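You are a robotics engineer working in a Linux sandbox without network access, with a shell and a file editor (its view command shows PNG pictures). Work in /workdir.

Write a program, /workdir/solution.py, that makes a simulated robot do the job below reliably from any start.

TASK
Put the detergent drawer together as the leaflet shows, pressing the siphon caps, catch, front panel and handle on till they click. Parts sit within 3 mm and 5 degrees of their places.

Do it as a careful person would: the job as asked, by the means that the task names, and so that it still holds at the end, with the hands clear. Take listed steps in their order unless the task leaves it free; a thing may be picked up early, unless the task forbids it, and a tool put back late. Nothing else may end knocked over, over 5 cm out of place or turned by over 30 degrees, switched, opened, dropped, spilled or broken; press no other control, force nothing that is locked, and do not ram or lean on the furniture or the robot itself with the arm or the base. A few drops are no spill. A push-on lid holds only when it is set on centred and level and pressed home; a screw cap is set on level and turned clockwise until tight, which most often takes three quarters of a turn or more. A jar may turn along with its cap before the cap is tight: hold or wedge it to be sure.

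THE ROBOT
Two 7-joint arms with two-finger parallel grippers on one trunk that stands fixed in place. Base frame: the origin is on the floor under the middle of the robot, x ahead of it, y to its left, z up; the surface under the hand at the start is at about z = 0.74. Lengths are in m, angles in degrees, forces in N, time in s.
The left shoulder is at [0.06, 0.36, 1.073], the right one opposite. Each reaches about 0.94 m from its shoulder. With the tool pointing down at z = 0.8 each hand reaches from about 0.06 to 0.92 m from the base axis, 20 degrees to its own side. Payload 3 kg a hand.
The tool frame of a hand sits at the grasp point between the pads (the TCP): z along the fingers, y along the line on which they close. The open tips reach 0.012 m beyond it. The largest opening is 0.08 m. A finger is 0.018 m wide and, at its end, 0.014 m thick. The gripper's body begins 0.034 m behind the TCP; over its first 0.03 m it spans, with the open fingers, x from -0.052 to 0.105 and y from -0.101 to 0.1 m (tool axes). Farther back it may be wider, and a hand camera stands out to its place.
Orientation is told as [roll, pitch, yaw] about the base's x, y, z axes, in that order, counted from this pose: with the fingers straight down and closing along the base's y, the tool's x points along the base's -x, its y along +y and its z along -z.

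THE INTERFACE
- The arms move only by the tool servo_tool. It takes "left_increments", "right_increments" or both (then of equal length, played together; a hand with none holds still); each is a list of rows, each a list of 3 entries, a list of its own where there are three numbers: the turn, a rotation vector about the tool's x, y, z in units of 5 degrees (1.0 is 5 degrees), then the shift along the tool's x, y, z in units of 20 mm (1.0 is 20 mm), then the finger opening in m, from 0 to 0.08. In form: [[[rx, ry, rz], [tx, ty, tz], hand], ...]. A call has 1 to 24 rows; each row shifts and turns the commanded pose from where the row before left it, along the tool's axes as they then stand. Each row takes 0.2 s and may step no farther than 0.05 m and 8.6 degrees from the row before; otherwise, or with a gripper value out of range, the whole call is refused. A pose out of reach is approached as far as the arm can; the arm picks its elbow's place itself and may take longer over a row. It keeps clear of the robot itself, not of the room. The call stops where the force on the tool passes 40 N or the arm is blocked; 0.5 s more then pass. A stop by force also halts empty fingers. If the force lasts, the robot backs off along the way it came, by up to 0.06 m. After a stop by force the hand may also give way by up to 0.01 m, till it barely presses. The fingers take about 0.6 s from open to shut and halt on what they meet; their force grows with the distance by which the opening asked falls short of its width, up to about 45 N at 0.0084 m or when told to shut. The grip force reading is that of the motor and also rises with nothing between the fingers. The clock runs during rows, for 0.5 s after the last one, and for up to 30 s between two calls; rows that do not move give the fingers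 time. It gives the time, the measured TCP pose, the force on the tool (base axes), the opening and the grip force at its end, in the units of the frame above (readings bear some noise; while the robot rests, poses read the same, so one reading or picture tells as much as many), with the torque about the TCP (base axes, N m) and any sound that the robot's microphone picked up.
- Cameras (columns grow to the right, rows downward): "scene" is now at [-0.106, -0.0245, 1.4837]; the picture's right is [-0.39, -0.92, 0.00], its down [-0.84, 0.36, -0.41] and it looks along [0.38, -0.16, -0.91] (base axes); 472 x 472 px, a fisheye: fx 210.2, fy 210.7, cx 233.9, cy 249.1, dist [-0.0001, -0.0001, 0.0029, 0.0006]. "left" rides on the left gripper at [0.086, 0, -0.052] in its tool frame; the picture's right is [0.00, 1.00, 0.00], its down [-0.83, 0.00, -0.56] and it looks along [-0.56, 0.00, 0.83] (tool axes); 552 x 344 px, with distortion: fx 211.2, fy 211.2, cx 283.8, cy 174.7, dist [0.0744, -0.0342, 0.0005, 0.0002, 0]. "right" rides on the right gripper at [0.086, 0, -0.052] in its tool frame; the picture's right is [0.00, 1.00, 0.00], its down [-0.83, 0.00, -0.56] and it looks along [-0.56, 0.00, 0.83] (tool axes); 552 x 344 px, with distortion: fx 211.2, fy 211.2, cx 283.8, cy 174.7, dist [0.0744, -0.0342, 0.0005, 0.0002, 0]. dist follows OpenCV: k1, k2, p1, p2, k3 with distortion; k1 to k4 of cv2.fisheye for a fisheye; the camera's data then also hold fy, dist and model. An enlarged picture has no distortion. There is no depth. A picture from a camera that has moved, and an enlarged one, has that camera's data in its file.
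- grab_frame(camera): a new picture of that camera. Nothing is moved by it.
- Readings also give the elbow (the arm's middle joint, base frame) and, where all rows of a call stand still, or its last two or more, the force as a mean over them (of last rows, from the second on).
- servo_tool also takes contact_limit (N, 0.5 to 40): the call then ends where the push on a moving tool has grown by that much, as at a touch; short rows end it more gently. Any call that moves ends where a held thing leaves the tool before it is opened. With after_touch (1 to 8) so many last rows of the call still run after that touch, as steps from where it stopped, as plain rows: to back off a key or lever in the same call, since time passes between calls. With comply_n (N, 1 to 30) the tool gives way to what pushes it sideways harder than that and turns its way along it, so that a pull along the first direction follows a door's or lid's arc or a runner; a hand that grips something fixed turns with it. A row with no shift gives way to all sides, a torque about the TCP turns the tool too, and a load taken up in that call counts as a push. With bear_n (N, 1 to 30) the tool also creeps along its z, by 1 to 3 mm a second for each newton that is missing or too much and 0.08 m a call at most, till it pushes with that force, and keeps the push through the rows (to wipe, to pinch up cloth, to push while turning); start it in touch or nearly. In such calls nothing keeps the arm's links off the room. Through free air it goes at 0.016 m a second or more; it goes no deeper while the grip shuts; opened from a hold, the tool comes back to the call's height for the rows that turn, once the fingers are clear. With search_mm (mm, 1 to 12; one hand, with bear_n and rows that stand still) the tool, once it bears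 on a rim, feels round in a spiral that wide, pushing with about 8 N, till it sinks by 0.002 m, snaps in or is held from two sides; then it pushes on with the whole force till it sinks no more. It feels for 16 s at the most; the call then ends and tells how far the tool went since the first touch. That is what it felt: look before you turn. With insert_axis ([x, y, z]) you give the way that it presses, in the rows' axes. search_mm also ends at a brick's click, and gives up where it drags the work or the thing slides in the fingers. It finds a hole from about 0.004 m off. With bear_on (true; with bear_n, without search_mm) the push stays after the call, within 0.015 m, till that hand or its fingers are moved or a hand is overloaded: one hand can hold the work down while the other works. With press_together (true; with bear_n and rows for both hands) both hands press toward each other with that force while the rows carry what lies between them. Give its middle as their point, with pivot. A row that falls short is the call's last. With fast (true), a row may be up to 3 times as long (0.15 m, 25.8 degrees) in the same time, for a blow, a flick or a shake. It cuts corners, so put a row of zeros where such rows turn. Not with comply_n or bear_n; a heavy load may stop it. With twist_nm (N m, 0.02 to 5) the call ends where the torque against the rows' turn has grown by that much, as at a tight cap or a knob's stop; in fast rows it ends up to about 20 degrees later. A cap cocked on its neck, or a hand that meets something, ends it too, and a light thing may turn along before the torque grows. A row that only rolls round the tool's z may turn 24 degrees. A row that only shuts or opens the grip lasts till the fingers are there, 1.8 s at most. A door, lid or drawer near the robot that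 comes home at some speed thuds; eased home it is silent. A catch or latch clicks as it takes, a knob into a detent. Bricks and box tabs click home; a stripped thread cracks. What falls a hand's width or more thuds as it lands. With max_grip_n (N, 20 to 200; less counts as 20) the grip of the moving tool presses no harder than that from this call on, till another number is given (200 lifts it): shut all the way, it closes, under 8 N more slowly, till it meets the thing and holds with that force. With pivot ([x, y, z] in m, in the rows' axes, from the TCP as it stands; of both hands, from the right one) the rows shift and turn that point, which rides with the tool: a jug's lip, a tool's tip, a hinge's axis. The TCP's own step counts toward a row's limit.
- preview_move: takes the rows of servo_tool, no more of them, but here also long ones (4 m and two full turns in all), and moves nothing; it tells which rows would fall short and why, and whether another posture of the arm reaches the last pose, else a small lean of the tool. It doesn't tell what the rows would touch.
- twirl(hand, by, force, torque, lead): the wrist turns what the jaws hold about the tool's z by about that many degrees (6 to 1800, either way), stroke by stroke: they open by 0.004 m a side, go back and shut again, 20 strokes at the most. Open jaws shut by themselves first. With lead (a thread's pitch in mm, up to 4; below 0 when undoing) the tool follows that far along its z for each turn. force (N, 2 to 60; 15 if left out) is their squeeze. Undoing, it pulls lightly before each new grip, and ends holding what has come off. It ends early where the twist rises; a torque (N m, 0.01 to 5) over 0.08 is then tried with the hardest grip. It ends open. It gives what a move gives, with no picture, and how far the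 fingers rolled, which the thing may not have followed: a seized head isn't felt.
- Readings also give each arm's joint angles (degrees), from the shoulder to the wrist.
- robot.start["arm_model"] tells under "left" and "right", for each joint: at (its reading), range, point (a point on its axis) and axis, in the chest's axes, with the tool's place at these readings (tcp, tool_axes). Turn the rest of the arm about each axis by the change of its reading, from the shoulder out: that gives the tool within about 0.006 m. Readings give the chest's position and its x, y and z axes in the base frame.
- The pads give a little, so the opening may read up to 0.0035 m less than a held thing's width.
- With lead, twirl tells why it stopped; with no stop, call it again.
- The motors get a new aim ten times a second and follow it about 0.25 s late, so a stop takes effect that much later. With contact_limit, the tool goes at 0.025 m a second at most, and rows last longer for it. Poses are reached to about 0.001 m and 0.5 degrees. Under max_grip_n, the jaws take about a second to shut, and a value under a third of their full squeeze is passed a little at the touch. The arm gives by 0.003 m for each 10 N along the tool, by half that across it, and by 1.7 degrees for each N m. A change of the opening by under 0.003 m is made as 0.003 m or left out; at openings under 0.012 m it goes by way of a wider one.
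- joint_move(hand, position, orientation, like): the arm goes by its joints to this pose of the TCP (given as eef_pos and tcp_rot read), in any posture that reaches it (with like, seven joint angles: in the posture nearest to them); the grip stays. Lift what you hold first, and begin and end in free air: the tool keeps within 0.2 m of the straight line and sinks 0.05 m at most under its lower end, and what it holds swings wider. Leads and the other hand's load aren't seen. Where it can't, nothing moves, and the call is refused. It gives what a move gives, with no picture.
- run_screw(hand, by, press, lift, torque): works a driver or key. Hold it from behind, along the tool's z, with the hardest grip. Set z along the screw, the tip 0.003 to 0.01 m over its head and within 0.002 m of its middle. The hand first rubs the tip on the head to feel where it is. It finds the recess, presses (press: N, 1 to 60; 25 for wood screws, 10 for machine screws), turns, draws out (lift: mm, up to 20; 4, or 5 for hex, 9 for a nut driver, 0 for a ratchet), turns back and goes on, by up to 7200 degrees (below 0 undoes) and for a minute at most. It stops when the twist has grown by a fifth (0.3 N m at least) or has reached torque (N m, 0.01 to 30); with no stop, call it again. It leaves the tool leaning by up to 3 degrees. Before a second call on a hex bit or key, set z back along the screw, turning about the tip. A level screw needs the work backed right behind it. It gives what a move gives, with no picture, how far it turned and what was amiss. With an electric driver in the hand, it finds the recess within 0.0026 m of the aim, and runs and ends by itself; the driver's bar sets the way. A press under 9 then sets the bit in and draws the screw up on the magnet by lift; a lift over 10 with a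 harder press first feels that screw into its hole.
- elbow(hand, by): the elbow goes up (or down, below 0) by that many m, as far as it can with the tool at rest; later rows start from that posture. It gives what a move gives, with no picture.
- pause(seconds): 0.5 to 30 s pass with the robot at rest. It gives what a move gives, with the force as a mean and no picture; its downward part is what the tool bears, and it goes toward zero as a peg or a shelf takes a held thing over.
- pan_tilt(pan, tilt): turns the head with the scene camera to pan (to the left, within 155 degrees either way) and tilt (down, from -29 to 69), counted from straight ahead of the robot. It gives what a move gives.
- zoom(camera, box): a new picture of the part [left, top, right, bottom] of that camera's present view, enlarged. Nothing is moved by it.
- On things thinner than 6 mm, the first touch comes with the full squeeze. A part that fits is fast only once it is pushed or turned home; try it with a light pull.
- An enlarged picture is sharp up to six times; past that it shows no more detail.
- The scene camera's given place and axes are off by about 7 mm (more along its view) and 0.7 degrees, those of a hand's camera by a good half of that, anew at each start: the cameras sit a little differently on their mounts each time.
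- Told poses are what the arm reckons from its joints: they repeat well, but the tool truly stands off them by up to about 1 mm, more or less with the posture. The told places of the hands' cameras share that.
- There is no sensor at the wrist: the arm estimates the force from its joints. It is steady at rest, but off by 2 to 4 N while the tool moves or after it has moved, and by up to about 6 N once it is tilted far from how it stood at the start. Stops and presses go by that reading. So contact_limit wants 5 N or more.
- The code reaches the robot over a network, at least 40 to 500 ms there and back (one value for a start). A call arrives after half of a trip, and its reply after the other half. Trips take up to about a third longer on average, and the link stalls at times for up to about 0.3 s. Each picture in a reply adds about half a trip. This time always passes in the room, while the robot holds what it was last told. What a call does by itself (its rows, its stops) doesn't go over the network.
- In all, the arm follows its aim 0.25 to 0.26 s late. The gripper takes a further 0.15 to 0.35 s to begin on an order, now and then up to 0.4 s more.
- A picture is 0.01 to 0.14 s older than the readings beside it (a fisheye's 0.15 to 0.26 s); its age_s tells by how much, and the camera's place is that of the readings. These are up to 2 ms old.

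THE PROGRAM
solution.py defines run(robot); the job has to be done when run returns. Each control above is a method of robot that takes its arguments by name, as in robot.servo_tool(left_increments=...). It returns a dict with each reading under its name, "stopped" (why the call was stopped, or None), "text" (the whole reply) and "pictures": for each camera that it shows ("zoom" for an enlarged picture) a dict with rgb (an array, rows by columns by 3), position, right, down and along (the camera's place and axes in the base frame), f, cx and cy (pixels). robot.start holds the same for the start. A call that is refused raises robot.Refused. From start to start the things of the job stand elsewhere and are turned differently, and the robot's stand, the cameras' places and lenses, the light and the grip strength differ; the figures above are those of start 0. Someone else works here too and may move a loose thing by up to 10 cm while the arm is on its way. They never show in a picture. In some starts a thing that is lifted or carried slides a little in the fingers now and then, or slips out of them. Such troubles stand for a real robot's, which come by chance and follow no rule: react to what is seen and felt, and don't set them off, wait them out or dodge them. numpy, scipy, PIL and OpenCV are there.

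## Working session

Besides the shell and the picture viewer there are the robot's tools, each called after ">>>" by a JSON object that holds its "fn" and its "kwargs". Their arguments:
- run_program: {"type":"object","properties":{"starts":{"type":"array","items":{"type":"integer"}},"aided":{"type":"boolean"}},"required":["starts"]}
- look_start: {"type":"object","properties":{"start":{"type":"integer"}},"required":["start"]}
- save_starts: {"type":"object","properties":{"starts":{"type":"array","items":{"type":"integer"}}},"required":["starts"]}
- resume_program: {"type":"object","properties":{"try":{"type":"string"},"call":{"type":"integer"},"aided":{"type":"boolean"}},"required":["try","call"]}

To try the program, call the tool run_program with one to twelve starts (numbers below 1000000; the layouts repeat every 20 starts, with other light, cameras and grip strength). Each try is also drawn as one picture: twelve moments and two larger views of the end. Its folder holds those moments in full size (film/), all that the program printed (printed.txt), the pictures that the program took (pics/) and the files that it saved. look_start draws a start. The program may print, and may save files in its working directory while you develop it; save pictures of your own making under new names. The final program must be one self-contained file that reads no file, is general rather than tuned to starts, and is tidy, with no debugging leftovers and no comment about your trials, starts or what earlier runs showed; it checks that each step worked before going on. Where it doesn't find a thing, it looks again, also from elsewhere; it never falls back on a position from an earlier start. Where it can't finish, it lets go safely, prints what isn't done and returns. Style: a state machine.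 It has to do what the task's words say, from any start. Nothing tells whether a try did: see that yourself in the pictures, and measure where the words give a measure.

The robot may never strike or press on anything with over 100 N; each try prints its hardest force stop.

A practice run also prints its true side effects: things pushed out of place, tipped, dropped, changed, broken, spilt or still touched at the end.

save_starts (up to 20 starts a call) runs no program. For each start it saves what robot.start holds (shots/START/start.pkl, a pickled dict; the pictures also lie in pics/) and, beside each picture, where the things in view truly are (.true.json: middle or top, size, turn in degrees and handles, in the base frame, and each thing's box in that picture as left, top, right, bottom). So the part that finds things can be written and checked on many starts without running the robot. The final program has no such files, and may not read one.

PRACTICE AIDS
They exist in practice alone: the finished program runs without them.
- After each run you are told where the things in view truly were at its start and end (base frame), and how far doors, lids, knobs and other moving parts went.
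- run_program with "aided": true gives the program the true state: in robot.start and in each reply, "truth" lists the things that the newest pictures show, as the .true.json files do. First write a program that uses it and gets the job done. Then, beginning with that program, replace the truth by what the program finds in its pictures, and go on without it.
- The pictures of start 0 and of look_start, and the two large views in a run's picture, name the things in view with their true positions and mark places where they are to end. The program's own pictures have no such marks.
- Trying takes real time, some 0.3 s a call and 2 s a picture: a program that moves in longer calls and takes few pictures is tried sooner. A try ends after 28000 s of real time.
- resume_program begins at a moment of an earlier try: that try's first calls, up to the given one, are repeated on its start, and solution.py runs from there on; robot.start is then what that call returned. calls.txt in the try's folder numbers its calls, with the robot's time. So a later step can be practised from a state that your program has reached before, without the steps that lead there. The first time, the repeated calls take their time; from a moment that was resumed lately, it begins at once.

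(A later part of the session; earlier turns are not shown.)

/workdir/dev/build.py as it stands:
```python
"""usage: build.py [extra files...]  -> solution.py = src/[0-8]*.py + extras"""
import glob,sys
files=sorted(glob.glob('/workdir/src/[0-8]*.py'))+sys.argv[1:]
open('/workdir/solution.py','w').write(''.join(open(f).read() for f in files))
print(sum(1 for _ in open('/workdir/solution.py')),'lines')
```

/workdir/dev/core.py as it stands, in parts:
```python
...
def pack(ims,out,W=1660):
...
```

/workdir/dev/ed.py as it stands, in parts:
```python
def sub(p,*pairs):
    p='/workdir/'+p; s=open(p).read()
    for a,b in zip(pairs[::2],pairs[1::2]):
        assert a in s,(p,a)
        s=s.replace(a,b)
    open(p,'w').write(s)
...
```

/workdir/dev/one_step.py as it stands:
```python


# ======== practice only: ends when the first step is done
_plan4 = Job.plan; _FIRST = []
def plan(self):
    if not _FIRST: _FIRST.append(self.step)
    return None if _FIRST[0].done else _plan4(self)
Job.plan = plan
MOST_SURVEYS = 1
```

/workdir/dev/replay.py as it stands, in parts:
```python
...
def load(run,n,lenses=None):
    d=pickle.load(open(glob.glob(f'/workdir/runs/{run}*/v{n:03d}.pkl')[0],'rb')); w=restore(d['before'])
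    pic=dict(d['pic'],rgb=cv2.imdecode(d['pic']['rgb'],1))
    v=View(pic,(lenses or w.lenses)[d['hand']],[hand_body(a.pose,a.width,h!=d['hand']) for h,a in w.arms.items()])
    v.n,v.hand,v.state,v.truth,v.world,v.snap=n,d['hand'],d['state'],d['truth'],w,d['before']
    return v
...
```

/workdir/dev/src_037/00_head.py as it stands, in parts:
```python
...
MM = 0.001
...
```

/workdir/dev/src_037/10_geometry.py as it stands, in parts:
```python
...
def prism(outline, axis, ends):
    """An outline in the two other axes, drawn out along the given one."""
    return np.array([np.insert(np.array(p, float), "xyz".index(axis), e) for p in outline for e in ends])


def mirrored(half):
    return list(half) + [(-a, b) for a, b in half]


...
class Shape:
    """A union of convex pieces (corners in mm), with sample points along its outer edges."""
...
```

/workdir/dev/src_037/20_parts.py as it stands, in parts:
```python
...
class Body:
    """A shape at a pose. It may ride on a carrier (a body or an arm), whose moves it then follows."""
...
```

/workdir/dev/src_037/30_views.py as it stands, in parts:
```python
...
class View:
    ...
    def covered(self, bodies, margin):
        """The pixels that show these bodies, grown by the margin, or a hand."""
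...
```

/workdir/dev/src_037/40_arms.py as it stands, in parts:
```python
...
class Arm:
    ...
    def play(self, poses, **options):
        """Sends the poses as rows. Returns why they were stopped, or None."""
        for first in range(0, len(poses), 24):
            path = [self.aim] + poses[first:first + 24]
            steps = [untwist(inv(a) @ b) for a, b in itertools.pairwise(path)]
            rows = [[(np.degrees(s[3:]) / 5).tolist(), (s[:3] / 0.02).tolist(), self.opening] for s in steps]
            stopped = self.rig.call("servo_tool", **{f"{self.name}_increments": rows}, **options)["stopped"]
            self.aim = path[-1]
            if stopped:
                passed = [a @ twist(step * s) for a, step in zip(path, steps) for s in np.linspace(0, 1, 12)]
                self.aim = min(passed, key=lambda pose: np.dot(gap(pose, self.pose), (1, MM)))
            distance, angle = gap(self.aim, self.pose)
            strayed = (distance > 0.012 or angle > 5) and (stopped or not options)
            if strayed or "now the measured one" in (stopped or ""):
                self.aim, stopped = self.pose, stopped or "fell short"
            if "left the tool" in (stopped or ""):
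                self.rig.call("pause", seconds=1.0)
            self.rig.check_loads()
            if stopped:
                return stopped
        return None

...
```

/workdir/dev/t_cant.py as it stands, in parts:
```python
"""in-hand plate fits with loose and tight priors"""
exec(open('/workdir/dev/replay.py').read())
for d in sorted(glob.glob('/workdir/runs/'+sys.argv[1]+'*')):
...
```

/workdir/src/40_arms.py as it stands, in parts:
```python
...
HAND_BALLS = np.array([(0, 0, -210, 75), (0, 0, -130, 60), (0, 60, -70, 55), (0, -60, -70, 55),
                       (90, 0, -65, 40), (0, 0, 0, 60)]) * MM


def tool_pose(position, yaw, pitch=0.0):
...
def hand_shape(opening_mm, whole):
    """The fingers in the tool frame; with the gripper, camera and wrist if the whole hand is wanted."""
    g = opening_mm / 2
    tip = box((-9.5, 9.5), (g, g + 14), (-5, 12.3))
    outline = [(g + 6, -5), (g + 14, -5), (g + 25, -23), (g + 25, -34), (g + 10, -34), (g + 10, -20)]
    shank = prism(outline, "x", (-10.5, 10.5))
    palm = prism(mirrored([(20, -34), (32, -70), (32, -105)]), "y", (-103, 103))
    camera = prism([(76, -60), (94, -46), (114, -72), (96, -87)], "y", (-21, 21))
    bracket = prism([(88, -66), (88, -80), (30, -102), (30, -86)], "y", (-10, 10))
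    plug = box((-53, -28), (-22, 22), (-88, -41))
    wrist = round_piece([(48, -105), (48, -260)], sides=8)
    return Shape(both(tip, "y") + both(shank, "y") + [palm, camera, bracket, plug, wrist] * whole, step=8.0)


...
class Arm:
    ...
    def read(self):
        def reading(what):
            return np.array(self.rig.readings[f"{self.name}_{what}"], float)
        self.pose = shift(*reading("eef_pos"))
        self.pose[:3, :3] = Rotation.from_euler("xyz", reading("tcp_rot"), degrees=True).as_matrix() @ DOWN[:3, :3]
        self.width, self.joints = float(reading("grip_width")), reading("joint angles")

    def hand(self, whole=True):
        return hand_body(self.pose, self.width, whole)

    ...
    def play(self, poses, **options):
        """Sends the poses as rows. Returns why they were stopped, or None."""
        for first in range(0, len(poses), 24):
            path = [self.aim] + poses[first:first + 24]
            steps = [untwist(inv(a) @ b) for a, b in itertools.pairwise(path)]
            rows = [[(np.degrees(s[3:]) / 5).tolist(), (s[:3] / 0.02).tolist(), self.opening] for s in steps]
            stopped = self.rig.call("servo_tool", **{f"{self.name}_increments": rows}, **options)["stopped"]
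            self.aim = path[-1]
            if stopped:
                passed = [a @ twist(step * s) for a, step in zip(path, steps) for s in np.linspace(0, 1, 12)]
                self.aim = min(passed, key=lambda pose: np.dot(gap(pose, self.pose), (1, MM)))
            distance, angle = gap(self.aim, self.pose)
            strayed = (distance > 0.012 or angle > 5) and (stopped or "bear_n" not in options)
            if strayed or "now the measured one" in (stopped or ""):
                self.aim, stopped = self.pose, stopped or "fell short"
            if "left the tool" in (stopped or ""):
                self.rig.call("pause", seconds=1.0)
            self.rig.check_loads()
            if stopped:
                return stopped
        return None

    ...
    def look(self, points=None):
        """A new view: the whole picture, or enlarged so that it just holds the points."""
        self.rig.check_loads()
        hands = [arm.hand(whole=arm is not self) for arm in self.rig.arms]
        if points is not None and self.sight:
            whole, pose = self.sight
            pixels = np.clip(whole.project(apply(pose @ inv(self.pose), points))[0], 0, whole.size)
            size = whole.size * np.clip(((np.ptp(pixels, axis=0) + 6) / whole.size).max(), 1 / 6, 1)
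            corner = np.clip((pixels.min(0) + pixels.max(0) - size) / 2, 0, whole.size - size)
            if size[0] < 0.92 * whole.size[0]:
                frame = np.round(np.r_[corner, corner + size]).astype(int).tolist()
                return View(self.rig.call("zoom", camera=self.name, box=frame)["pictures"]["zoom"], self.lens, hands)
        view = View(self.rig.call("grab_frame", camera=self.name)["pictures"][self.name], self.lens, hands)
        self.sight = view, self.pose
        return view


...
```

```bash
cd /workdir && cat src/37_search.py src/10_geometry.py
```

```text
FACES = Rotation.create_group("O")      # the turns that bring a box onto each of its faces


class Clues:
    """The signs of a fallen part in one view: its colour and the edges that nothing known accounts for.
    The view is laid flat on the table, so that a point shows where the ray from the eye through it lands."""
    SLANTS = 8

    def __init__(self, view, colour, known, place):
        self.eye = view.pose()[:3, 3]
        view.explain(known)
        alike = [body for body in known if body.shape.colour == colour]
        self.chart = chart = Chart([view], alike, place[:2], (0.25, 0.25), 1.4 * MM, 2 * MM)
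        points = np.dstack([chart.grid, np.full(chart.grid.shape[:2], TABLE)])
        self.colour = np.nan_to_num(2 * chart.layers(colour)[0] - 1)

        coarse = points[::2, ::2]
        share = np.concatenate([np.max([body.blocks(batch, self.eye) for body in known], 0)
                                for batch in np.array_split(coarse.reshape(-1, 3), 8)])
        share = share.reshape(coarse.shape[:2]).repeat(2, 0).repeat(2, 1)[:len(points), :len(points)]
        pixels, depth = view.project(points)
        seen = view.inside(pixels, 3) & (depth > 0.02) & (view.sample(pixels, view.covered([], 0)) == 0)
        self.floor = np.where(seen, TABLE + share * (self.eye[2] - TABLE) - 3 * MM, np.inf)

        flat = np.log(view.sample(pixels)) @ np.array([[1, 1, 1], [-2, -4, 6]], np.float32).T / 3
        flat[..., 1] = cv2.GaussianBlur(flat[..., 1], (0, 0), 0.8)
        flat = 1.5 * (flat - cv2.GaussianBlur(flat, (0, 0), 2.5))
        slope = sum(cv2.Sobel(flat, cv2.CV_32F, *order) * way / 4 for order, way in (((0, 1), 1), ((1, 0), 1j)))
        doubled = (slope ** 2).sum(2)
        steep, slant = np.sqrt(np.abs(doubled)), (np.angle(doubled) + np.pi) / 2
        strength = seen * (steep > 0.75 * cv2.dilate(steep, np.ones((5, 5)))) * steep ** 2 / (steep ** 2 + 0.08 ** 2)
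        strength *= view.sample(pixels, view.unexplained)
        self.edges = {}
        for reach in (5, 2):
            layers = [(strength * np.cos(slant - k * np.pi / self.SLANTS) ** 8).astype(np.float32)
                      for k in range(self.SLANTS)]
            grown = [cv2.dilate(layer, np.ones((reach + 1 - reach % 2,) * 2)) for layer in layers]
            self.edges[reach] = np.array([cv2.GaussianBlur(layer, (0, 0), reach / 2) for layer in grown])

    def cells(self, points):
        rays = points - self.eye.astype(points.dtype)
        stretch = np.float32(TABLE - self.eye[2]) / np.minimum(rays[..., 2:], -0.01)
        return (rays[..., :2] * stretch + (self.eye[:2] - self.chart.grid[0, 0]).astype(points.dtype)) / self.chart.cell

    def lookup(self, points):
        """The cells in which the points show, and whether nothing known hides them."""
        cells = self.cells(points)
        rows, columns = np.moveaxis((cells + 0.5).astype(np.int32).clip(0, len(self.floor) - 1), -1, 0)
        return cells, (rows, columns), points[..., 2] > self.floor[rows, columns]


class Room:
    """How far the points round a place are from the table and the known bodies, kept in a grid."""
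    CELL, SIZE, FAR = 2 * MM, (260, 260, 60), 0.01

    def __init__(self, known, place):
        self.first = np.r_[place[:2] - self.CELL * self.SIZE[0] / 2, TABLE - self.FAR]
        heights = np.arange(self.SIZE[2]) * self.CELL - self.FAR
        self.grid = np.minimum(np.zeros(self.SIZE) + heights, self.FAR)
        for body in known:
            low, high = self.cells(body.corners().min(0) - self.FAR), self.cells(body.corners().max(0) + self.FAR)
            for layer in range(low[2], high[2] + 1):
                cells = np.mgrid[low[0]:high[0] + 1, low[1]:high[1] + 1, layer:layer + 1].reshape(3, -1)
                self.grid[*cells] = np.minimum(self.grid[*cells], body.distance(self.first + cells.T * self.CELL))

    def cells(self, points):
        return ((points - self.first) / self.CELL + 0.5).astype(np.int32).clip(0, np.array(self.SIZE) - 1)

    def distance(self, points):
        return self.grid[*np.moveaxis(self.cells(points), -1, 0)]


class Search:
    """Finds a part that may lie in any way, by trying many poses and improving the best ones."""

    def __init__(self, shape, views, known, place):
        self.shape, self.place, self.random = shape, place, np.random.default_rng(0)
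        self.clues = [Clues(view, shape.colour, known, place) for view in views]
        self.room = Room(known, place)
        self.faces, self.normals, self.area = shape.surface(110, self.random)
        sharp = np.flatnonzero(shape.sharp)
        self.edges = sharp[np.linspace(0, len(sharp) - 1, 90).astype(int)]
        self.length = shape.step * len(sharp) / 90

    def merits(self, rotations, centres, reach):
        """For each pose, the area (m2) of the clues that speak for it, less those against it."""
        shape, turned = self.shape, rotations.transpose(0, 2, 1).astype(np.float32)

        def placed(points):
            return (points - shape.middle).astype(np.float32) @ turned + centres[:, None].astype(np.float32)
        faces, edges = placed(self.faces), placed(shape.points[self.edges])
        onward = placed(shape.points[self.edges] + 3 * MM * shape.tangents[self.edges])
        room = self.room.distance(np.hstack([faces, edges]))
        sunk, afloat = np.maximum(-room - 0.5 * MM, 0).mean(1), np.maximum(room.min(1) - 2 * MM, 0)
        merit = -(150 * sunk + afloat) * shape.radius * len(self.clues)
        for clue in self.clues:
            toward = unit(((clue.eye - centres)[:, None] @ rotations)[:, 0]).astype(np.float32)
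            _, index, shown = clue.lookup(faces)
            merit = merit + self.area * (shown * clue.colour[index] * np.maximum(toward @ self.normals.T, 0)).sum(1)
            cells, index, shown = clue.lookup(edges)
            along = clue.cells(onward) - cells
            slant = np.round(np.arctan2(along[..., 1], along[..., 0]) * clue.SLANTS / np.pi).astype(int) % clue.SLANTS
            rim = (toward @ shape.one[self.edges].T > 0) != (toward @ shape.two[self.edges].T > 0)
            merit = merit + 8 * MM * self.length * (shown * rim * (clue.edges[reach][slant, *index] - 0.15)).sum(1)
        return merit

    def draw(self, count):
        """Random rotations and centres, more of them where the part's colour shows. Most lie on a face, or nearly."""
        random, shape = self.random, self.shape
        spots = np.r_[self.place[:2], TABLE] + random.uniform((-0.15, -0.15, 0), (0.15, 0.15, 0.075), (10 * count, 3))
        promise = 0.0
        for clue in self.clues:
            _, index, shown = clue.lookup(spots)
            promise = promise + np.where(shown, clue.colour[index], -0.15)
        weights = np.exp(8 * np.minimum(promise / len(self.clues), 0.5))
        centres = random.choice(spots, count, p=weights / weights.sum())
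        centres += random.normal(0, 0.1 * shape.radius, (count, 3))
        tips = random.normal(0, 1, (count, 3)) * random.choice((0, 0.15, 2), (count, 1))
        yaws = np.outer(random.uniform(0, 2 * np.pi, count), (0, 0, 1))
        faces = FACES[random.integers(len(FACES), size=count)]
        rotations = (Rotation.from_rotvec(tips) * Rotation.from_rotvec(yaws) * faces).as_matrix()
        lowest = TABLE + 4.5 * MM - (rotations[:, 2] @ (shape.corners - shape.middle).T).min(1)
        centres[:, 2] = np.where(random.random(count) < 0.6, lowest, np.maximum(centres[:, 2], lowest))
        return rotations, centres

    def guesses(self):
        """The poses found, as bodies, the best first."""
        random, radius = self.random, self.shape.radius
        draws = [self.draw(5000) for _ in range(16)]
        merits = np.concatenate([self.merits(*draw, 5) for draw in draws])
        rotations, centres = (np.concatenate(batches) for batches in zip(*draws))
        for kept, stride, reach in ((600, 0.2, 5), (300, 0.1, 5), (150, 0.06, 5), (100, 0.03, 2)):
            best = np.argsort(-merits)[:kept]
            rotations, centres = rotations[best], centres[best]
            for _ in range(7):
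                steps = random.normal(0, stride, (kept, 8, 6)) * random.uniform(0.2, 1, (kept, 8, 1))
                steps[:, 0] = 0
                rotations = Rotation.from_rotvec(steps[..., 3:].reshape(-1, 3)).as_matrix() @ rotations.repeat(8, 0)
                centres = (centres[:, None] + 0.5 * radius * steps[..., :3]).reshape(-1, 3)
                merits = self.merits(rotations, centres, reach)
                best = merits.reshape(kept, 8).argmax(1) + 8 * np.arange(kept)
                rotations, centres, merits = rotations[best], centres[best], merits[best]
        poses = np.tile(np.eye(4), (len(merits), 1, 1))
        poses[:, :3, :3], poses[:, :3, 3] = rotations, centres - rotations @ self.shape.middle
        return [Body(self.shape, poses[i]) for i in np.argsort(-merits)]


# ---------------------------------------------------------------- poses and shapes

def shift(x=0.0, y=0.0, z=0.0):
    pose = np.eye(4)
    pose[:3, 3] = x, y, z
    return pose


def turn(axis, degrees):
    pose = np.eye(4)
    i, j = {"x": (1, 2), "y": (2, 0), "z": (0, 1)}[axis]
    cos, sin = np.cos(np.radians(degrees)), np.sin(np.radians(degrees))
    pose[i, i], pose[i, j], pose[j, i], pose[j, j] = cos, -sin, sin, cos
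    return pose


def twist(step):
    """The pose made by a shift (m) and a rotation vector (radians)."""
    pose = shift(*step[:3])
    pose[:3, :3] = cv2.Rodrigues(np.array(step[3:6], float))[0]
    return pose


def untwist(pose):
    return np.r_[pose[:3, 3], Rotation.from_matrix(pose[:3, :3]).as_rotvec()]


def inv(pose):
    back = np.eye(4)
    back[:3, :3] = pose[:3, :3].T
    back[:3, 3] = -pose[:3, :3].T @ pose[:3, 3]
    return back


def apply(pose, points):
    return np.asarray(points) @ pose[:3, :3].T + pose[:3, 3]


def gap(a, b):
    """Distance and angle between two poses."""
    cos = (np.trace(a[:3, :3].T @ b[:3, :3]) - 1) / 2
    return np.linalg.norm(a[:3, 3] - b[:3, 3]), np.degrees(np.arccos(np.clip(cos, -1, 1)))


def heading(pose):
    return np.degrees(np.arctan2(pose[1, 0], pose[0, 0]))


def raised(pose, by):
    return shift(z=by) @ pose


def lean_of(pose):
    """The angle between a pose's z axis and the vertical, whichever way it points."""
    return np.degrees(np.arccos(min(1.0, abs(pose[2, 2]))))


def on_table(x, y, yaw):
    return shift(x, y, TABLE) @ turn("z", yaw)


def unit(vectors):
    return vectors / (np.linalg.norm(vectors, axis=-1, keepdims=True) + 1e-12)


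def box(x, y, z):
    return np.array(list(itertools.product(x, y, z)), float)


def prism(outline, axis, ends):
    """An outline in the two other axes, drawn out along the given one."""
    return np.array([np.insert(np.array(p, float), "xyz".index(axis), e) for p in outline for e in ends])


def mirrored(half):
    return list(half) + [(-a, b) for a, b in half]


def round_piece(rings, x=0.0, y=0.0, sides=20):
    """An upright body of revolution through the given (radius, height) rings."""
    angles = np.arange(sides) * 2 * np.pi / sides
    return np.array([(x + r * np.cos(a), y + r * np.sin(a), z) for r, z in rings for a in angles])


def both(piece, axis):
    """A piece and its mirror image."""
    return [piece, piece * np.where(np.arange(3) == "xyz".index(axis), -1, 1)]


class Shape:
    """A union of convex pieces (corners in mm), with sample points along its outer edges."""

    def __init__(self, pieces, colour=None, step=2.0, unsure=()):
        self.colour = colour
        self.pieces = [np.asarray(p) * MM for p in list(pieces) + list(unsure)]
        self.hulls = hulls = [ConvexHull(p) for p in self.pieces]
        planes = [np.unique(h.equations.round(7), axis=0) for h in hulls]
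        self.planes = np.vstack(planes)
        self.first = np.cumsum([0] + [len(p) for p in planes[:-1]])
        self.corners = np.vstack(self.pieces)
        self.low, self.high = self.corners.min(0), self.corners.max(0)
        self.middle = (self.low + self.high) / 2
        self.radius = np.linalg.norm(self.corners - self.middle, axis=1).max()
        self.step = step * MM
        edges = np.vstack([self._edge_samples(h) for h in hulls[:len(pieces)]])
        self.outline = edges[:, :3]
        point, _, one, two = np.split(edges, 4, axis=1)
        outer = np.ones(len(edges), bool)
        for a, b in ((one, two), (two, one)):
            inward = unit(a * (a * b).sum(1, keepdims=True) - b)
            outer &= self.distance(point + (a + inward) * 0.1 * MM) > 0
            outer &= self.distance(point + (0.1 * b - 0.05 * a) * MM) > 0
        self.points, self.tangents, self.one, self.two = np.split(edges[outer], 4, axis=1)
        self.sharp = (self.one * self.two).sum(1) < 0.6

    def _edge_samples(self, hull):
        rows = []
        for i, (corners, neighbours) in enumerate(zip(hull.simplices, hull.neighbors)):
            for k, j in enumerate(neighbours):
                one, two = hull.equations[i, :3], hull.equations[j, :3]
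                if j > i and one @ two < 0.9995:
                    a, b = hull.points[np.delete(corners, k)]
                    count = max(1, round(np.linalg.norm(b - a) / self.step))
                    rows += [np.r_[a + (b - a) * (n + 0.5) / count, unit(b - a), one, two] for n in range(count)]
        return np.array(rows)

    def distance(self, points):
        """A lower bound of each point's distance from the shape; below zero inside it."""
        heights = points @ self.planes[:, :3].T + self.planes[:, 3]
        return np.maximum.reduceat(heights, self.first, axis=1).min(1)

    def blocks(self, points, eye, margin=0.0):
        """How far along the way from each point to the eye the shape, grown by the margin, ends; 0 if it is missed."""
        share = np.zeros(len(points))
        rays = unit(points - eye)
        toward = self.middle - eye
        near = np.linalg.norm(toward - rays * (rays @ toward)[:, None], axis=1) < self.radius + 2 * abs(margin)
        if near.any():
            planes = self.planes.astype(np.float32)
            here = points[near].astype(np.float32) @ planes[:, :3].T + (planes[:, 3] - np.float32(margin))
            slope = (planes[:, :3] @ eye + planes[:, 3] - margin).astype(np.float32) - here
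            slope[np.abs(slope) < 1e-9] = 1e-9
            crossing = -here / slope
            enter = np.maximum(np.maximum.reduceat(np.where(slope < 0, crossing, 0), self.first, axis=1), 0)
            leave = np.minimum(np.minimum.reduceat(np.where(slope > 0, crossing, 1), self.first, axis=1), 1)
            share[near] = np.where(enter < leave, leave, 0).max(1)
        return share

    def surface(self, count, random):
        """About so many points spread over the outer faces, their normals and the area that each stands for."""
        triangles = np.vstack([hull.points[hull.simplices] for hull in self.hulls])
        normals = np.vstack([hull.equations[:, :3] for hull in self.hulls])
        areas = np.linalg.norm(np.cross(*(triangles[:, 1:] - triangles[:, :1]).transpose(1, 0, 2)), axis=1).cumsum() / 2
        index = np.searchsorted(areas, (np.arange(count) + 0.5) * areas[-1] / count)
        points = (random.dirichlet((1, 1, 1), count)[:, :, None] * triangles[index]).sum(1)
        outer = self.distance(points + 0.1 * MM * normals[index]) > 0
        return points[outer], normals[index][outer], areas[-1] / count
```

```bash
cd /workdir && cat dev/res.sh dev/resume.py; cat dev/resume_test.py | head -40; sed -n '/PLAN short/,/PLAN cap/p' runs/038_start267/log.txt | cut -c1-230 | grep -v "^    fit" | head -70; grep -n "40 N" runs/038_start267/log.txt; grep -n "SHORT" -B8 -A3 runs/038_start269/log.txt | cut -c1-260
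```

```text
#!/bin/bash
cd /workdir; echo "$@" > dev/resume_at.txt; python3 dev/build.py dev/log.py dev/resume.py dev/one_step.py


# ======== practice only: goes on from a snapshot of an earlier try (dev/resume_at.txt: "RUN SNAPSHOT [STATE]")
import glob
def restore_job(robot, run, snap):
    folder = glob.glob('/workdir/runs/' + run + '*')[0]; d = pickle.load(open(glob.glob(folder + '/' + snap + '*.pkl')[0], 'rb'))
    first = pickle.load(open('/workdir/shots/%d/start.pkl' % (int(re.search(r'start(\d+)', folder)[1]) % 20), 'rb'))
    class R:
        Refused = robot.Refused; start = {**first, **robot.start}
        def __getattr__(s, k): return getattr(robot, k)
    job = _J[0] = Job(R()); w = job.world; job.calibrated = True; _C[0] = d['call']; job.jams = d['jams']; job.clicks = -d['clicks']
    w.shell.pose, w.holder.pose, w.leaflet = d['shell'], d['holder'], [Body(SHAPES['leaflet'], p) for p in d['leaflet']]
    w.table = t = Table.__new__(Table); t.chart = Chart([])
    files = glob.glob(folder + '/table.pkl')
    t.to_edge = pickle.load(open(files[0], 'rb')) if files else np.load('/workdir/dev/worlds/edge%d.npy' % (int(re.search(r'start(\d+)', folder)[1]) % 20))
    t.clutter = [Body(Shape([p / MM], step=8.0), pose) for p, pose in d['clutter']]
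    arms = dict(zip(HANDS, job.rig.arms)); car = {None: None, 'shell': w.shell, 'holder': w.holder, **arms}
    for a, l, s in zip(job.rig.arms, d['lens'], d['arms']): a.lens.error, a.lens.cast = l; a.aim, a.opening = s[:2]
    for s, p, done, askew, places in zip(w.steps, d['parts'], d['done'], d['askew'], d['places']):
        s.put(p and Body(s.kind.shape, p[1], car[p[0]]), askew); s.done = done
        s.places = [Body(s.kind.shape, shift(*(c - s.kind.shape.middle))) for c in places]
        if p and p[0] in arms: arms[p[0]].load = s.part
    w.fixed = list(w.steps)
    if m := d['move']:
        m = tuple(m) + (np.eye(4), 0.0)[len(m) - 6:]
        job.move = Move(arms[m[0]], w.steps[m[1]].part if m[1] >= 0 else w.shell, m[2], m[6], m[3], m[8] if len(m) > 8 else m[3] + 0.012, 0, m[4], m[5], m[7])
        if len(m) > 9 and (t := m[9]): job.move.then = Move(job.rig.other(job.move.arm), job.move.body, t[0], np.eye(4), t[1], t[2], 0, *t[3:])
    return job, d.get('next')
def run(robot):
    words = open('/workdir/dev/resume_at.txt').read().split(); t0 = time.time()
    job, state = restore_job(robot, *words[:2]); state = words[2] if len(words) > 2 else state
    try:
        if state == 'test': exec(open('/workdir/dev/resume_test.py').read(), {**globals(), 'job': job})
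        else: job.run(getattr(job, state))
    except Exception: log(traceback.format_exc()); print(traceback.format_exc()[-600:])
    log('END t%.0f calls %d views %d cpu %.0f real %.0f' % (job.rig.readings['t'], _C[0], _N[0], time.process_time(), time.time() - t0))
w=job.world; s=w.steps[1]; arm=job.rig.arms[0]
for tipz,force,lean in ((46.5,200,0),(52,200,0),(46.5,20,0),(52,20,0),(49,200,30)):
    opts=[s.part.pose@shift(0,0,(tipz+8.8)*MM)@CLOSING['x']@DOWN@turn('y',lean)@turn('z',f)@shift(z=-PAD) for f in (0,180)]
    tool=min(opts,key=lambda t:arm.solve(t)[1][0]+(not has_room(t,0.055,w.obstacles(but=[s.part])))*100)
    arm.opening=0.055
    job.travel(arm,raised(tool,0.05)); arm.home_in(raised(tool,0.03)); arm.lower(tool,8,5*MM)
    arm.opening=0.0; arm.play([arm.aim]*2,max_grip_n=force); w1=arm.width; arm.play([arm.aim]*10); 
    log('TEST',tipz,force,lean,'width %.1f -> %.1f'%(w1*1e3,arm.width*1e3),job.rig.readings['left_grip_force'],job.rig.readings['left_contact_force'])
    arm.look(s.part.corners()); arm.look(s.part.corners())
    arm.grip(0.055); arm.glide(raised(tool,0.05))
PLAN short divider c59 t147 v18
    move left short divider seat pick [630.2 250.0 804.2 | 180.0 -0.0 83.9] w3 cost 0.0 early 0
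APPROACH short divider c59 t147 v18
GRASP short divider c61 t153 v19
    c63 l servo {'contact_limit': 8} z64.6 F [-1.5  2.7 -1.1] w15.2 
    shut w2.9
LIFT short divider c64 t160 v19
CARRY short divider c65 t162 v19
    c66 l servo {} z164.8 F [-1.  2.  0.] w0.0 stopped in row 7 : the held thing left the tool; the commanded pose is now the measured one
DROPPED short divider c67 t167 v19
SEARCH short divider c68 t168 v19
    find short divider [20, 21, 22, 23] [650. 174. 760.] ('[714.1 159.5 747.9 | -88.9 -11.1 84.4]', array([683., 162., 749.]), 'tilt 89') truth []
    ! askew
    cpu 12
PLAN short divider c79 t196 v23
    move left short divider [504.5 93.2 741.5 | -90.0 0.0 -30.0] pick [683.2 161.7 759.9 | -178.9 -11.1 84.4] w62 cost 2.7 early 0
    cpu 10
APPROACH short divider c79 t196 v23
GRASP short divider c82 t226 v24
    c85 l servo {'contact_limit': 8} z19.2 F [-0.6  1.1  0.2] w73.8 
    shut w0.0
    ! missed w0.0
PLAN short divider c88 t239 v24
SEARCH short divider c88 t239 v24
    find short divider [25, 26, 27, 28] [683. 162. 760.] ('[684.0 159.8 749.0 | 91.3 10.8 -96.4]', array([653., 163., 748.]), 'tilt 91') truth []
    ! askew
    cpu 14
PLAN short divider c100 t270 v28
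    move left short divider [510.3 20.5 951.7 | 46.3 -5.3 -25.8] pick [654.5 175.3 759.8 | 178.7 4.2 83.2] w62 cost 1.5 early 0
    then [488.5 13.2 978.2 | -134.3 16.0 165.0] [511.5 -13.2 981.8 | 133.0 -10.3 170.6] take [18.4 0.0 41.2 | 180.0 -22.5 180.0] give [-14.0 9.1 30.9 | -90.0 0.0 -165.0] early 26
APPROACH short divider c100 t270 v28
PLAN short divider c103 t294 v29
    move left short divider [504.5 93.2 741.5 | 90.0 0.0 150.0] pick [654.5 174.6 760.4 | 179.1 -10.1 83.7] w62 cost 2.6 early 0
    cpu 10
APPROACH short divider c103 t294 v29
GRASP short divider c106 t310 v30
    c108 l servo {'contact_limit': 8} z21.0 F [-2.5  1.2 -0.2] w74.0 
    shut w60.5
LIFT short divider c109 t317 v30
CARRY short divider c110 t320 v30
SET_DOWN short divider c112 t328 v30
    c115 l servo {'contact_limit': 6} z13.4 F [-0.7  0.8  0.2] w60.5 stopped in row 11 : 
PLAN short divider c117 t337 v31
    move right short divider [513.0 -16.0 954.3 | 45.7 5.3 -164.2] pick [490.2 127.4 752.9 | 180.0 7.5 150.0] w45 cost 2.3 early 0
    then [480.4 -16.7 975.3 | 135.0 10.6 -169.5] [519.6 16.7 984.7 | -134.3 -5.2 -174.9] take [-18.0 0.0 41.4 | 180.0 -15.0 -0.0] give [29.5 11.4 22.5 | 90.0 0.0 -7.5] early 26
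APPROACH short divider c117 t337 v31
GRASP short divider c123 t357 v32
    c126 r servo {'contact_limit': 8} z13.5 F [-0.5 -0.2  1. ] w56.9 stopped in row 9 : 
    shut w43.6
LIFT short divider c127 t366 v32
CARRY short divider c128 t368 v32
HAND_OVER short divider c130 t373 v32
    c137 l servo {'contact_limit': 8} z245.9 F [-1.9  2.4 -0.7] w15.3 
    shut w2.5
LIFT short divider c141 t393 v34
CARRY short divider c142 t395 v34
ALIGN short divider c145 t405 v34
    in hand [3.8 -0.3 0.9 | 0.1 -0.3 0.0] shell [659.0 -36.0 740.7 | -0.1 -0.1 7.3]
INSERT short divider c149 t412 v37
    home 2 [-0.7 -0.3 -0.4 | 0.2 -0.1 0.2]
    c152 l servo {'contact_limit': 8} z72.5 F [ 0.   1.9 -1.8] w2.5 
    part at [-0.4 0.1 26.5 | 0.2 0.1 -0.1]
LET_GO short divider c152 t420 v37
CHECK short divider c154 t424 v37
PLAN cap c156 t426 v38
259:    c246 r servo {} z23.6 F [-2.6  0.   0.5] w15.5 stopped in row 1 : the force on the tool passed its limit at 40 N ; the commanded pose is now the measured one
324-    in hand [0.4 0.3 -0.6 | 0.5 -0.2 -0.4] shell [676.3 -106.4 740.1 | -0.0 0.0 -82.3]
325-INSERT catch c276 t678 v56
326-    home 2 [0.4 0.4 0.5 | -0.1 -0.2 -0.0]
327-    c279 r servo {'contact_limit': 8} z59.0 F [-0.2  0.2  2.5] w15.4 stopped in row 19 : 
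328-    part at [0.3 -0.3 3.1 | 0.1 -0.2 0.0]
329-PRESS catch c279 t687 v56
330-    c280 r servo {'contact_limit': 20} z58.9 F [0.8 0.5 4.7] w15.4 stopped in row 11 : 
331-    c281 r servo {'contact_limit': 31} z57.8 F [-7.6 -3.1 30.7] w15.4  heard: snap
332:    FELL SHORT right [779.4 -56.8 780.9 | 179.5 -0.1 -82.7] [780.9 -56.3 797.8 | 180.0 0.1 -82.6] [ 23.8  65.9  -1.8  54.5   1.9  59.7 -75.3]
333-    part at [0.4 -1.7 1.8 | -0.5 -0.2 0.1]
334-LET_GO catch c281 t693 v56
335:    FELL SHORT right [780.9 -56.3 857.8 | 180.0 0.1 -82.6] [779.1 -57.0 839.2 | 179.5 -0.3 -82.7] [ 23.8  61.1  -1.6  56.8   1.4  62.8 -74.9]
336-CHECK catch c283 t698 v56
337-    fit shell [57] 0.66 [-0.4 2.7 0.1 | -0.0 -0.0 -0.1]
338-    fit catch [57] 0.58 [0.6 -0.1 0.0 | 0.1 0.2 0.1]
```

```bash
cd /workdir && python3 - <<'E'
exec(open('/workdir/dev/ed.py').read())
sub('src/40_arms.py','(stopped or "bear_n" not in options)',"(stopped or not options)")
E
sed -n 236,275p runs/038_start267/log.txt | cut -c1-230; sed -n '/DROPPED catch/,/PLAN panel/p' runs/038_start267/log.txt | grep -v "^    fit\|^[A-Z_]* [a-z]* c[0-9]* t" | cut -c1-200
```

```text
    fit cap [47] 0.62 [1.1 0.3 -0.0 | -0.0 -0.0 2.1]
GRASP cap c220 t578 v47
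    c223 r servo {'contact_limit': 8} z30.9 F [-1.1 -1.1  1.5] w33.4 
    shut w19.8
LIFT cap c224 t586 v47
CARRY cap c225 t588 v47
    posture off left 38 [ 16.4 -32.6 -35.6 148.2 -20.8  61.1  -4.6]
    c228 r servo {} z140.4 F [-1.7 -0.2  1.1] w0.0 stopped in row 7 : the held thing left the tool; the commanded pose is now the measured one heard: thud
DROPPED cap c229 t598 v47
SEARCH cap c230 t600 v47
    find cap [48, 49, 50, 51] [ 592. -192.  760.] ('[473.2 -297.8 773.0 | 180.0 0.0 -5.3]', array([ 473., -298.,  757.]), 'tilt 180') truth []
    ! level
    cpu 10
PLAN cap c239 t621 v51
    move right cap [610.0 -403.6 753.3 | 95.0 0.0 0.0] pick [473.0 -299.9 763.8 | 180.0 37.5 -95.3] w16 cost 9.1 early 0
APPROACH cap c239 t621 v51
    fit cap [52] 0.23 [1.4 0.2 -2.4 | 0.0 -4.5 -0.4]
    fit cap [52] 0.26 [1.3 0.3 -3.4 | 0.0 -2.7 -0.2]
    fit cap [52] 0.19 [1.3 -0.1 1.8 | 0.0 1.6 0.1]
    fit cap [52] 0.09 [-0.3 -0.2 -0.0 | 0.0 -0.0 -0.2]
    fit cap [52] 0.74 [-0.0 -1.1 0.0 | 0.0 -0.0 0.0]
GRASP cap c243 t641 v52
    c245 r servo {'contact_limit': 8} z23.8 F [-1.3 -0.1  1. ] w27.6 
    c246 r servo {} z23.6 F [-2.6  0.   0.5] w15.5 stopped in row 1 : the force on the tool passed its limit at 40 N ; the commanded pose is now the measured one
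    shut w15.5
LIFT cap c246 t648 v52
CARRY cap c247 t650 v52
SET_DOWN cap c249 t658 v52
    fit cap [53] 0.68 [-0.3 0.3 -0.9 | -0.4 -0.0 -0.0]
    fit cap [53] 0.73 [-0.3 0.7 -0.8 | -2.0 -0.0 -0.0]
    fit cap [53] 0.68 [-0.2 0.5 -0.7 | -2.7 -0.1 -0.0]
    fit cap [53] 0.59 [-1.1 -1.1 -0.7 | -0.3 10.4 8.0]
    fit cap [53] 0.63 [0.8 -0.1 -0.8 | -0.1 -10.8 -8.3]
    c253 r servo {'contact_limit': 6} z15.2 F [ 1.5  1.3 -0.2] w15.5 stopped in row 11 : 
PLAN cap c255 t668 v53
    move right cap [610.0 -420.0 740.0 | 0.0 0.0 150.0] pick [610.0 -433.5 757.3 | 180.0 -47.5 90.0] w21 cost 5.2 early 0
APPROACH cap c255 t668 v53
    fit cap [54] 0.73 [-0.2 -0.0 0.1 | -0.0 -0.0 -0.0]
    fit cap [54] 0.44 [0.1 -0.1 0.7 | 0.0 0.1 0.0]
    fit cap [54] 0.20 [2.0 -0.1 1.6 | 0.1 -10.7 -1.0]
    find catch [67, 68, 69, 70] [613.  67. 760.] ('[631.6 24.3 758.6 | 8.0 -86.0 167.7]', array([647.,  23., 760.]), 'tilt 86') truth []
    ! in shell
    cpu 9
    move right flap [580.0 -404.5 740.8 | 30.0 0.0 -0.0] pick [627.5 -40.7 799.3 | -179.9 -0.0 -173.0] w3 cost 5.2 early 0
    cpu 19
    c356 r servo {'contact_limit': 8} z58.6 F [-0.4 -2.2  0.8] w9.9 
    shut w2.5
    c363 r servo {'contact_limit': 6} z51.5 F [-1.7 -0.7  0.5] w2.9 stopped in row 11 : 
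    move left catch [534.5 120.0 754.0 | 180.0 -90.0 0.0] pick [644.3 24.2 762.2 | 179.5 -4.0 -4.2] w16 cost 0.7 early 0
    c372 l servo {'contact_limit': 8} z23.2 F [-0.3  1.1 -1.6] w27.9 
    shut w16.0
    c380 l servo {'contact_limit': 6} z20.4 F [-1.2  0.7  1.3] w16.0 stopped in row 11 : 
    move right flap [498.0 -23.8 958.2 | 55.6 -10.8 -173.6] pick [613.5 -411.5 751.8 | -180.0 0.0 -180.0] w45 cost 1.9 early 0
    then [467.8 -14.4 985.3 | -145.6 10.8 6.4] [532.2 14.4 974.7 | -123.0 -15.0 -180.0] take [-34.5 0.0 41.5 | 180.0 -7.5 -0.0] give [33.5 10.3 22.5 | -90.0 0.0 180.0] early 26
    c387 r servo {'contact_limit': 8} z12.4 F [-1.6 -0.4  2.2] w56.8 
    shut w43.6
    c401 l servo {'contact_limit': 8} z233.5 F [-0.2  1.9 -0.3] w15.3 
    shut w2.3
    in hand [-0.0 -0.7 -2.8 | 0.2 -0.3 0.0] shell [660.0 -36.5 740.7 | -0.0 0.0 7.0]
    home 2 [-0.5 -0.4 0.2 | -0.2 0.2 -0.3]
    c419 l servo {'contact_limit': 8} z68.5 F [-0.5  2.8 -0.5] w2.3 
    part at [0.2 0.1 25.1 | -0.2 -0.2 0.4]
    move left catch [542.2 106.6 754.0 | -120.0 -90.0 0.0] pick [554.5 120.0 760.5 | 180.0 0.0 0.0] w16 cost -0.3 early 0
    c428 l servo {'contact_limit': 8} z20.3 F [-1.   1.7  0.4] w27.9 
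    shut w16.0
    c436 l servo {'contact_limit': 6} z20.5 F [-1.7  1.1  3.8] w16.0 
    move left catch [550.0 121.4 741.2 | 0.0 -5.0 90.0] pick [553.6 126.3 760.0 | -180.0 -52.5 -120.0] w16 cost 6.8 early 0
    c445 l servo {'contact_limit': 8} z20.5 F [-1.3  2.4  1.5] w27.9 
    shut w15.5
    c454 l servo {'contact_limit': 6} z27.4 F [-1.9  2.   1.3] w15.5 stopped in row 11 : 
    move left catch seat pick [550.0 120.0 763.5 | 180.0 0.0 90.0] w16 cost 0.0 early 0
    c462 l servo {'contact_limit': 8} z23.8 F [-1.8  1.8  0.8] w28.1 
    shut w15.3
    in hand [-1.0 1.0 -0.0 | -0.3 0.3 0.2] shell [661.0 -35.7 739.8 | -0.0 -0.1 7.1]
    home 2 [0.0 0.7 0.3 | 0.1 -0.2 0.2]
    c473 l servo {'contact_limit': 8} z72.2 F [-1.5  0.5 -1. ] w15.3 stopped in row 15 : 
    part at [-0.1 -0.6 24.4 | 0.2 0.2 -0.1]
    in hand [-0.9 1.6 -0.3 | 0.4 0.2 -0.2] shell [660.8 -35.6 740.0 | -0.0 -0.1 7.1]
    home 1 [-0.4 -0.5 0.2 | 0.0 -0.3 0.2]
    c480 l servo {'contact_limit': 8} z58.7 F [-0.3  0.6  0. ] w15.3 stopped in row 18 : 
    part at [-0.6 -0.1 2.6 | 0.0 0.3 -0.2]
    c481 l servo {'contact_limit': 20} z57.6 F [-1.8  1.7  1.3] w15.3 stopped in row 9 :  heard: snap
    part at [-0.9 0.2 1.5 | 0.1 0.1 -0.2]
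```

```bash
cd /workdir && python3 - <<'E'
exec(open('/workdir/dev/ed.py').read())
sub('src/40_arms.py',
"""                       (90, 0, -65, 40), (0, 0, 0, 60)]) * MM
""","""                       (90, 0, -65, 40), (0, 0, 0, 60)]) * MM
PALM = prism(mirrored([(20, -34), (32, -70), (32, -105)]), "y", (-103, 103))
""",
"""    palm = prism(mirrored([(20, -34), (32, -70), (32, -105)]), "y", (-103, 103))
""","",
"[palm, camera","[PALM, camera",
"""        hands = [arm.hand(whole=arm is not self) for arm in self.rig.arms]
""","""        hands = [arm.hand(whole=arm is not self) for arm in self.rig.arms] + [Body(PALM_SHAPE, self.pose)]
""")
sub('src/40_arms.py','''(-103, 103))
''','''(-103, 103))
PALM_SHAPE = Shape([PALM], step=8.0)
''')
sub('dev/replay.py',"for h,a in w.arms.items()])","for h,a in w.arms.items()]+([Body(PALM_SHAPE,w.arms[d['hand']].pose)] if 'PALM' in globals() else []))")
E
cat > /tmp/b.py <<'E'
exec(open('/workdir/dev/replay.py').read())
ims=[]
for run,n in (('038_start270',50),('038_start268',28),('038_start261',6),('038_start264',5),('038_start265',13),('038_start266',7)):
    v=load(run,n); m=v.covered([],0); im=v.rgb.copy(); e=cv2.morphologyEx(m,cv2.MORPH_GRADIENT,np.ones((2,2)))>0; im[e]=(255,0,0); ims.append(im[150:]); print(run,v.lens.error[:3]*1e3)
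pack(ims,'/tmp/o.png',1110)
E
python3 /tmp/b.py
```

```text
038_start270 [ 0.65  6.35 -8.72]
038_start268 [ 4.08  0.42 -1.2 ]
038_start261 [0.06 1.27 2.56]
038_start264 [ 0.62  4.33 -4.36]
038_start265 [ 2.24 -0.96 -3.73]
038_start266 [ 1.78  2.56 -4.02]
```

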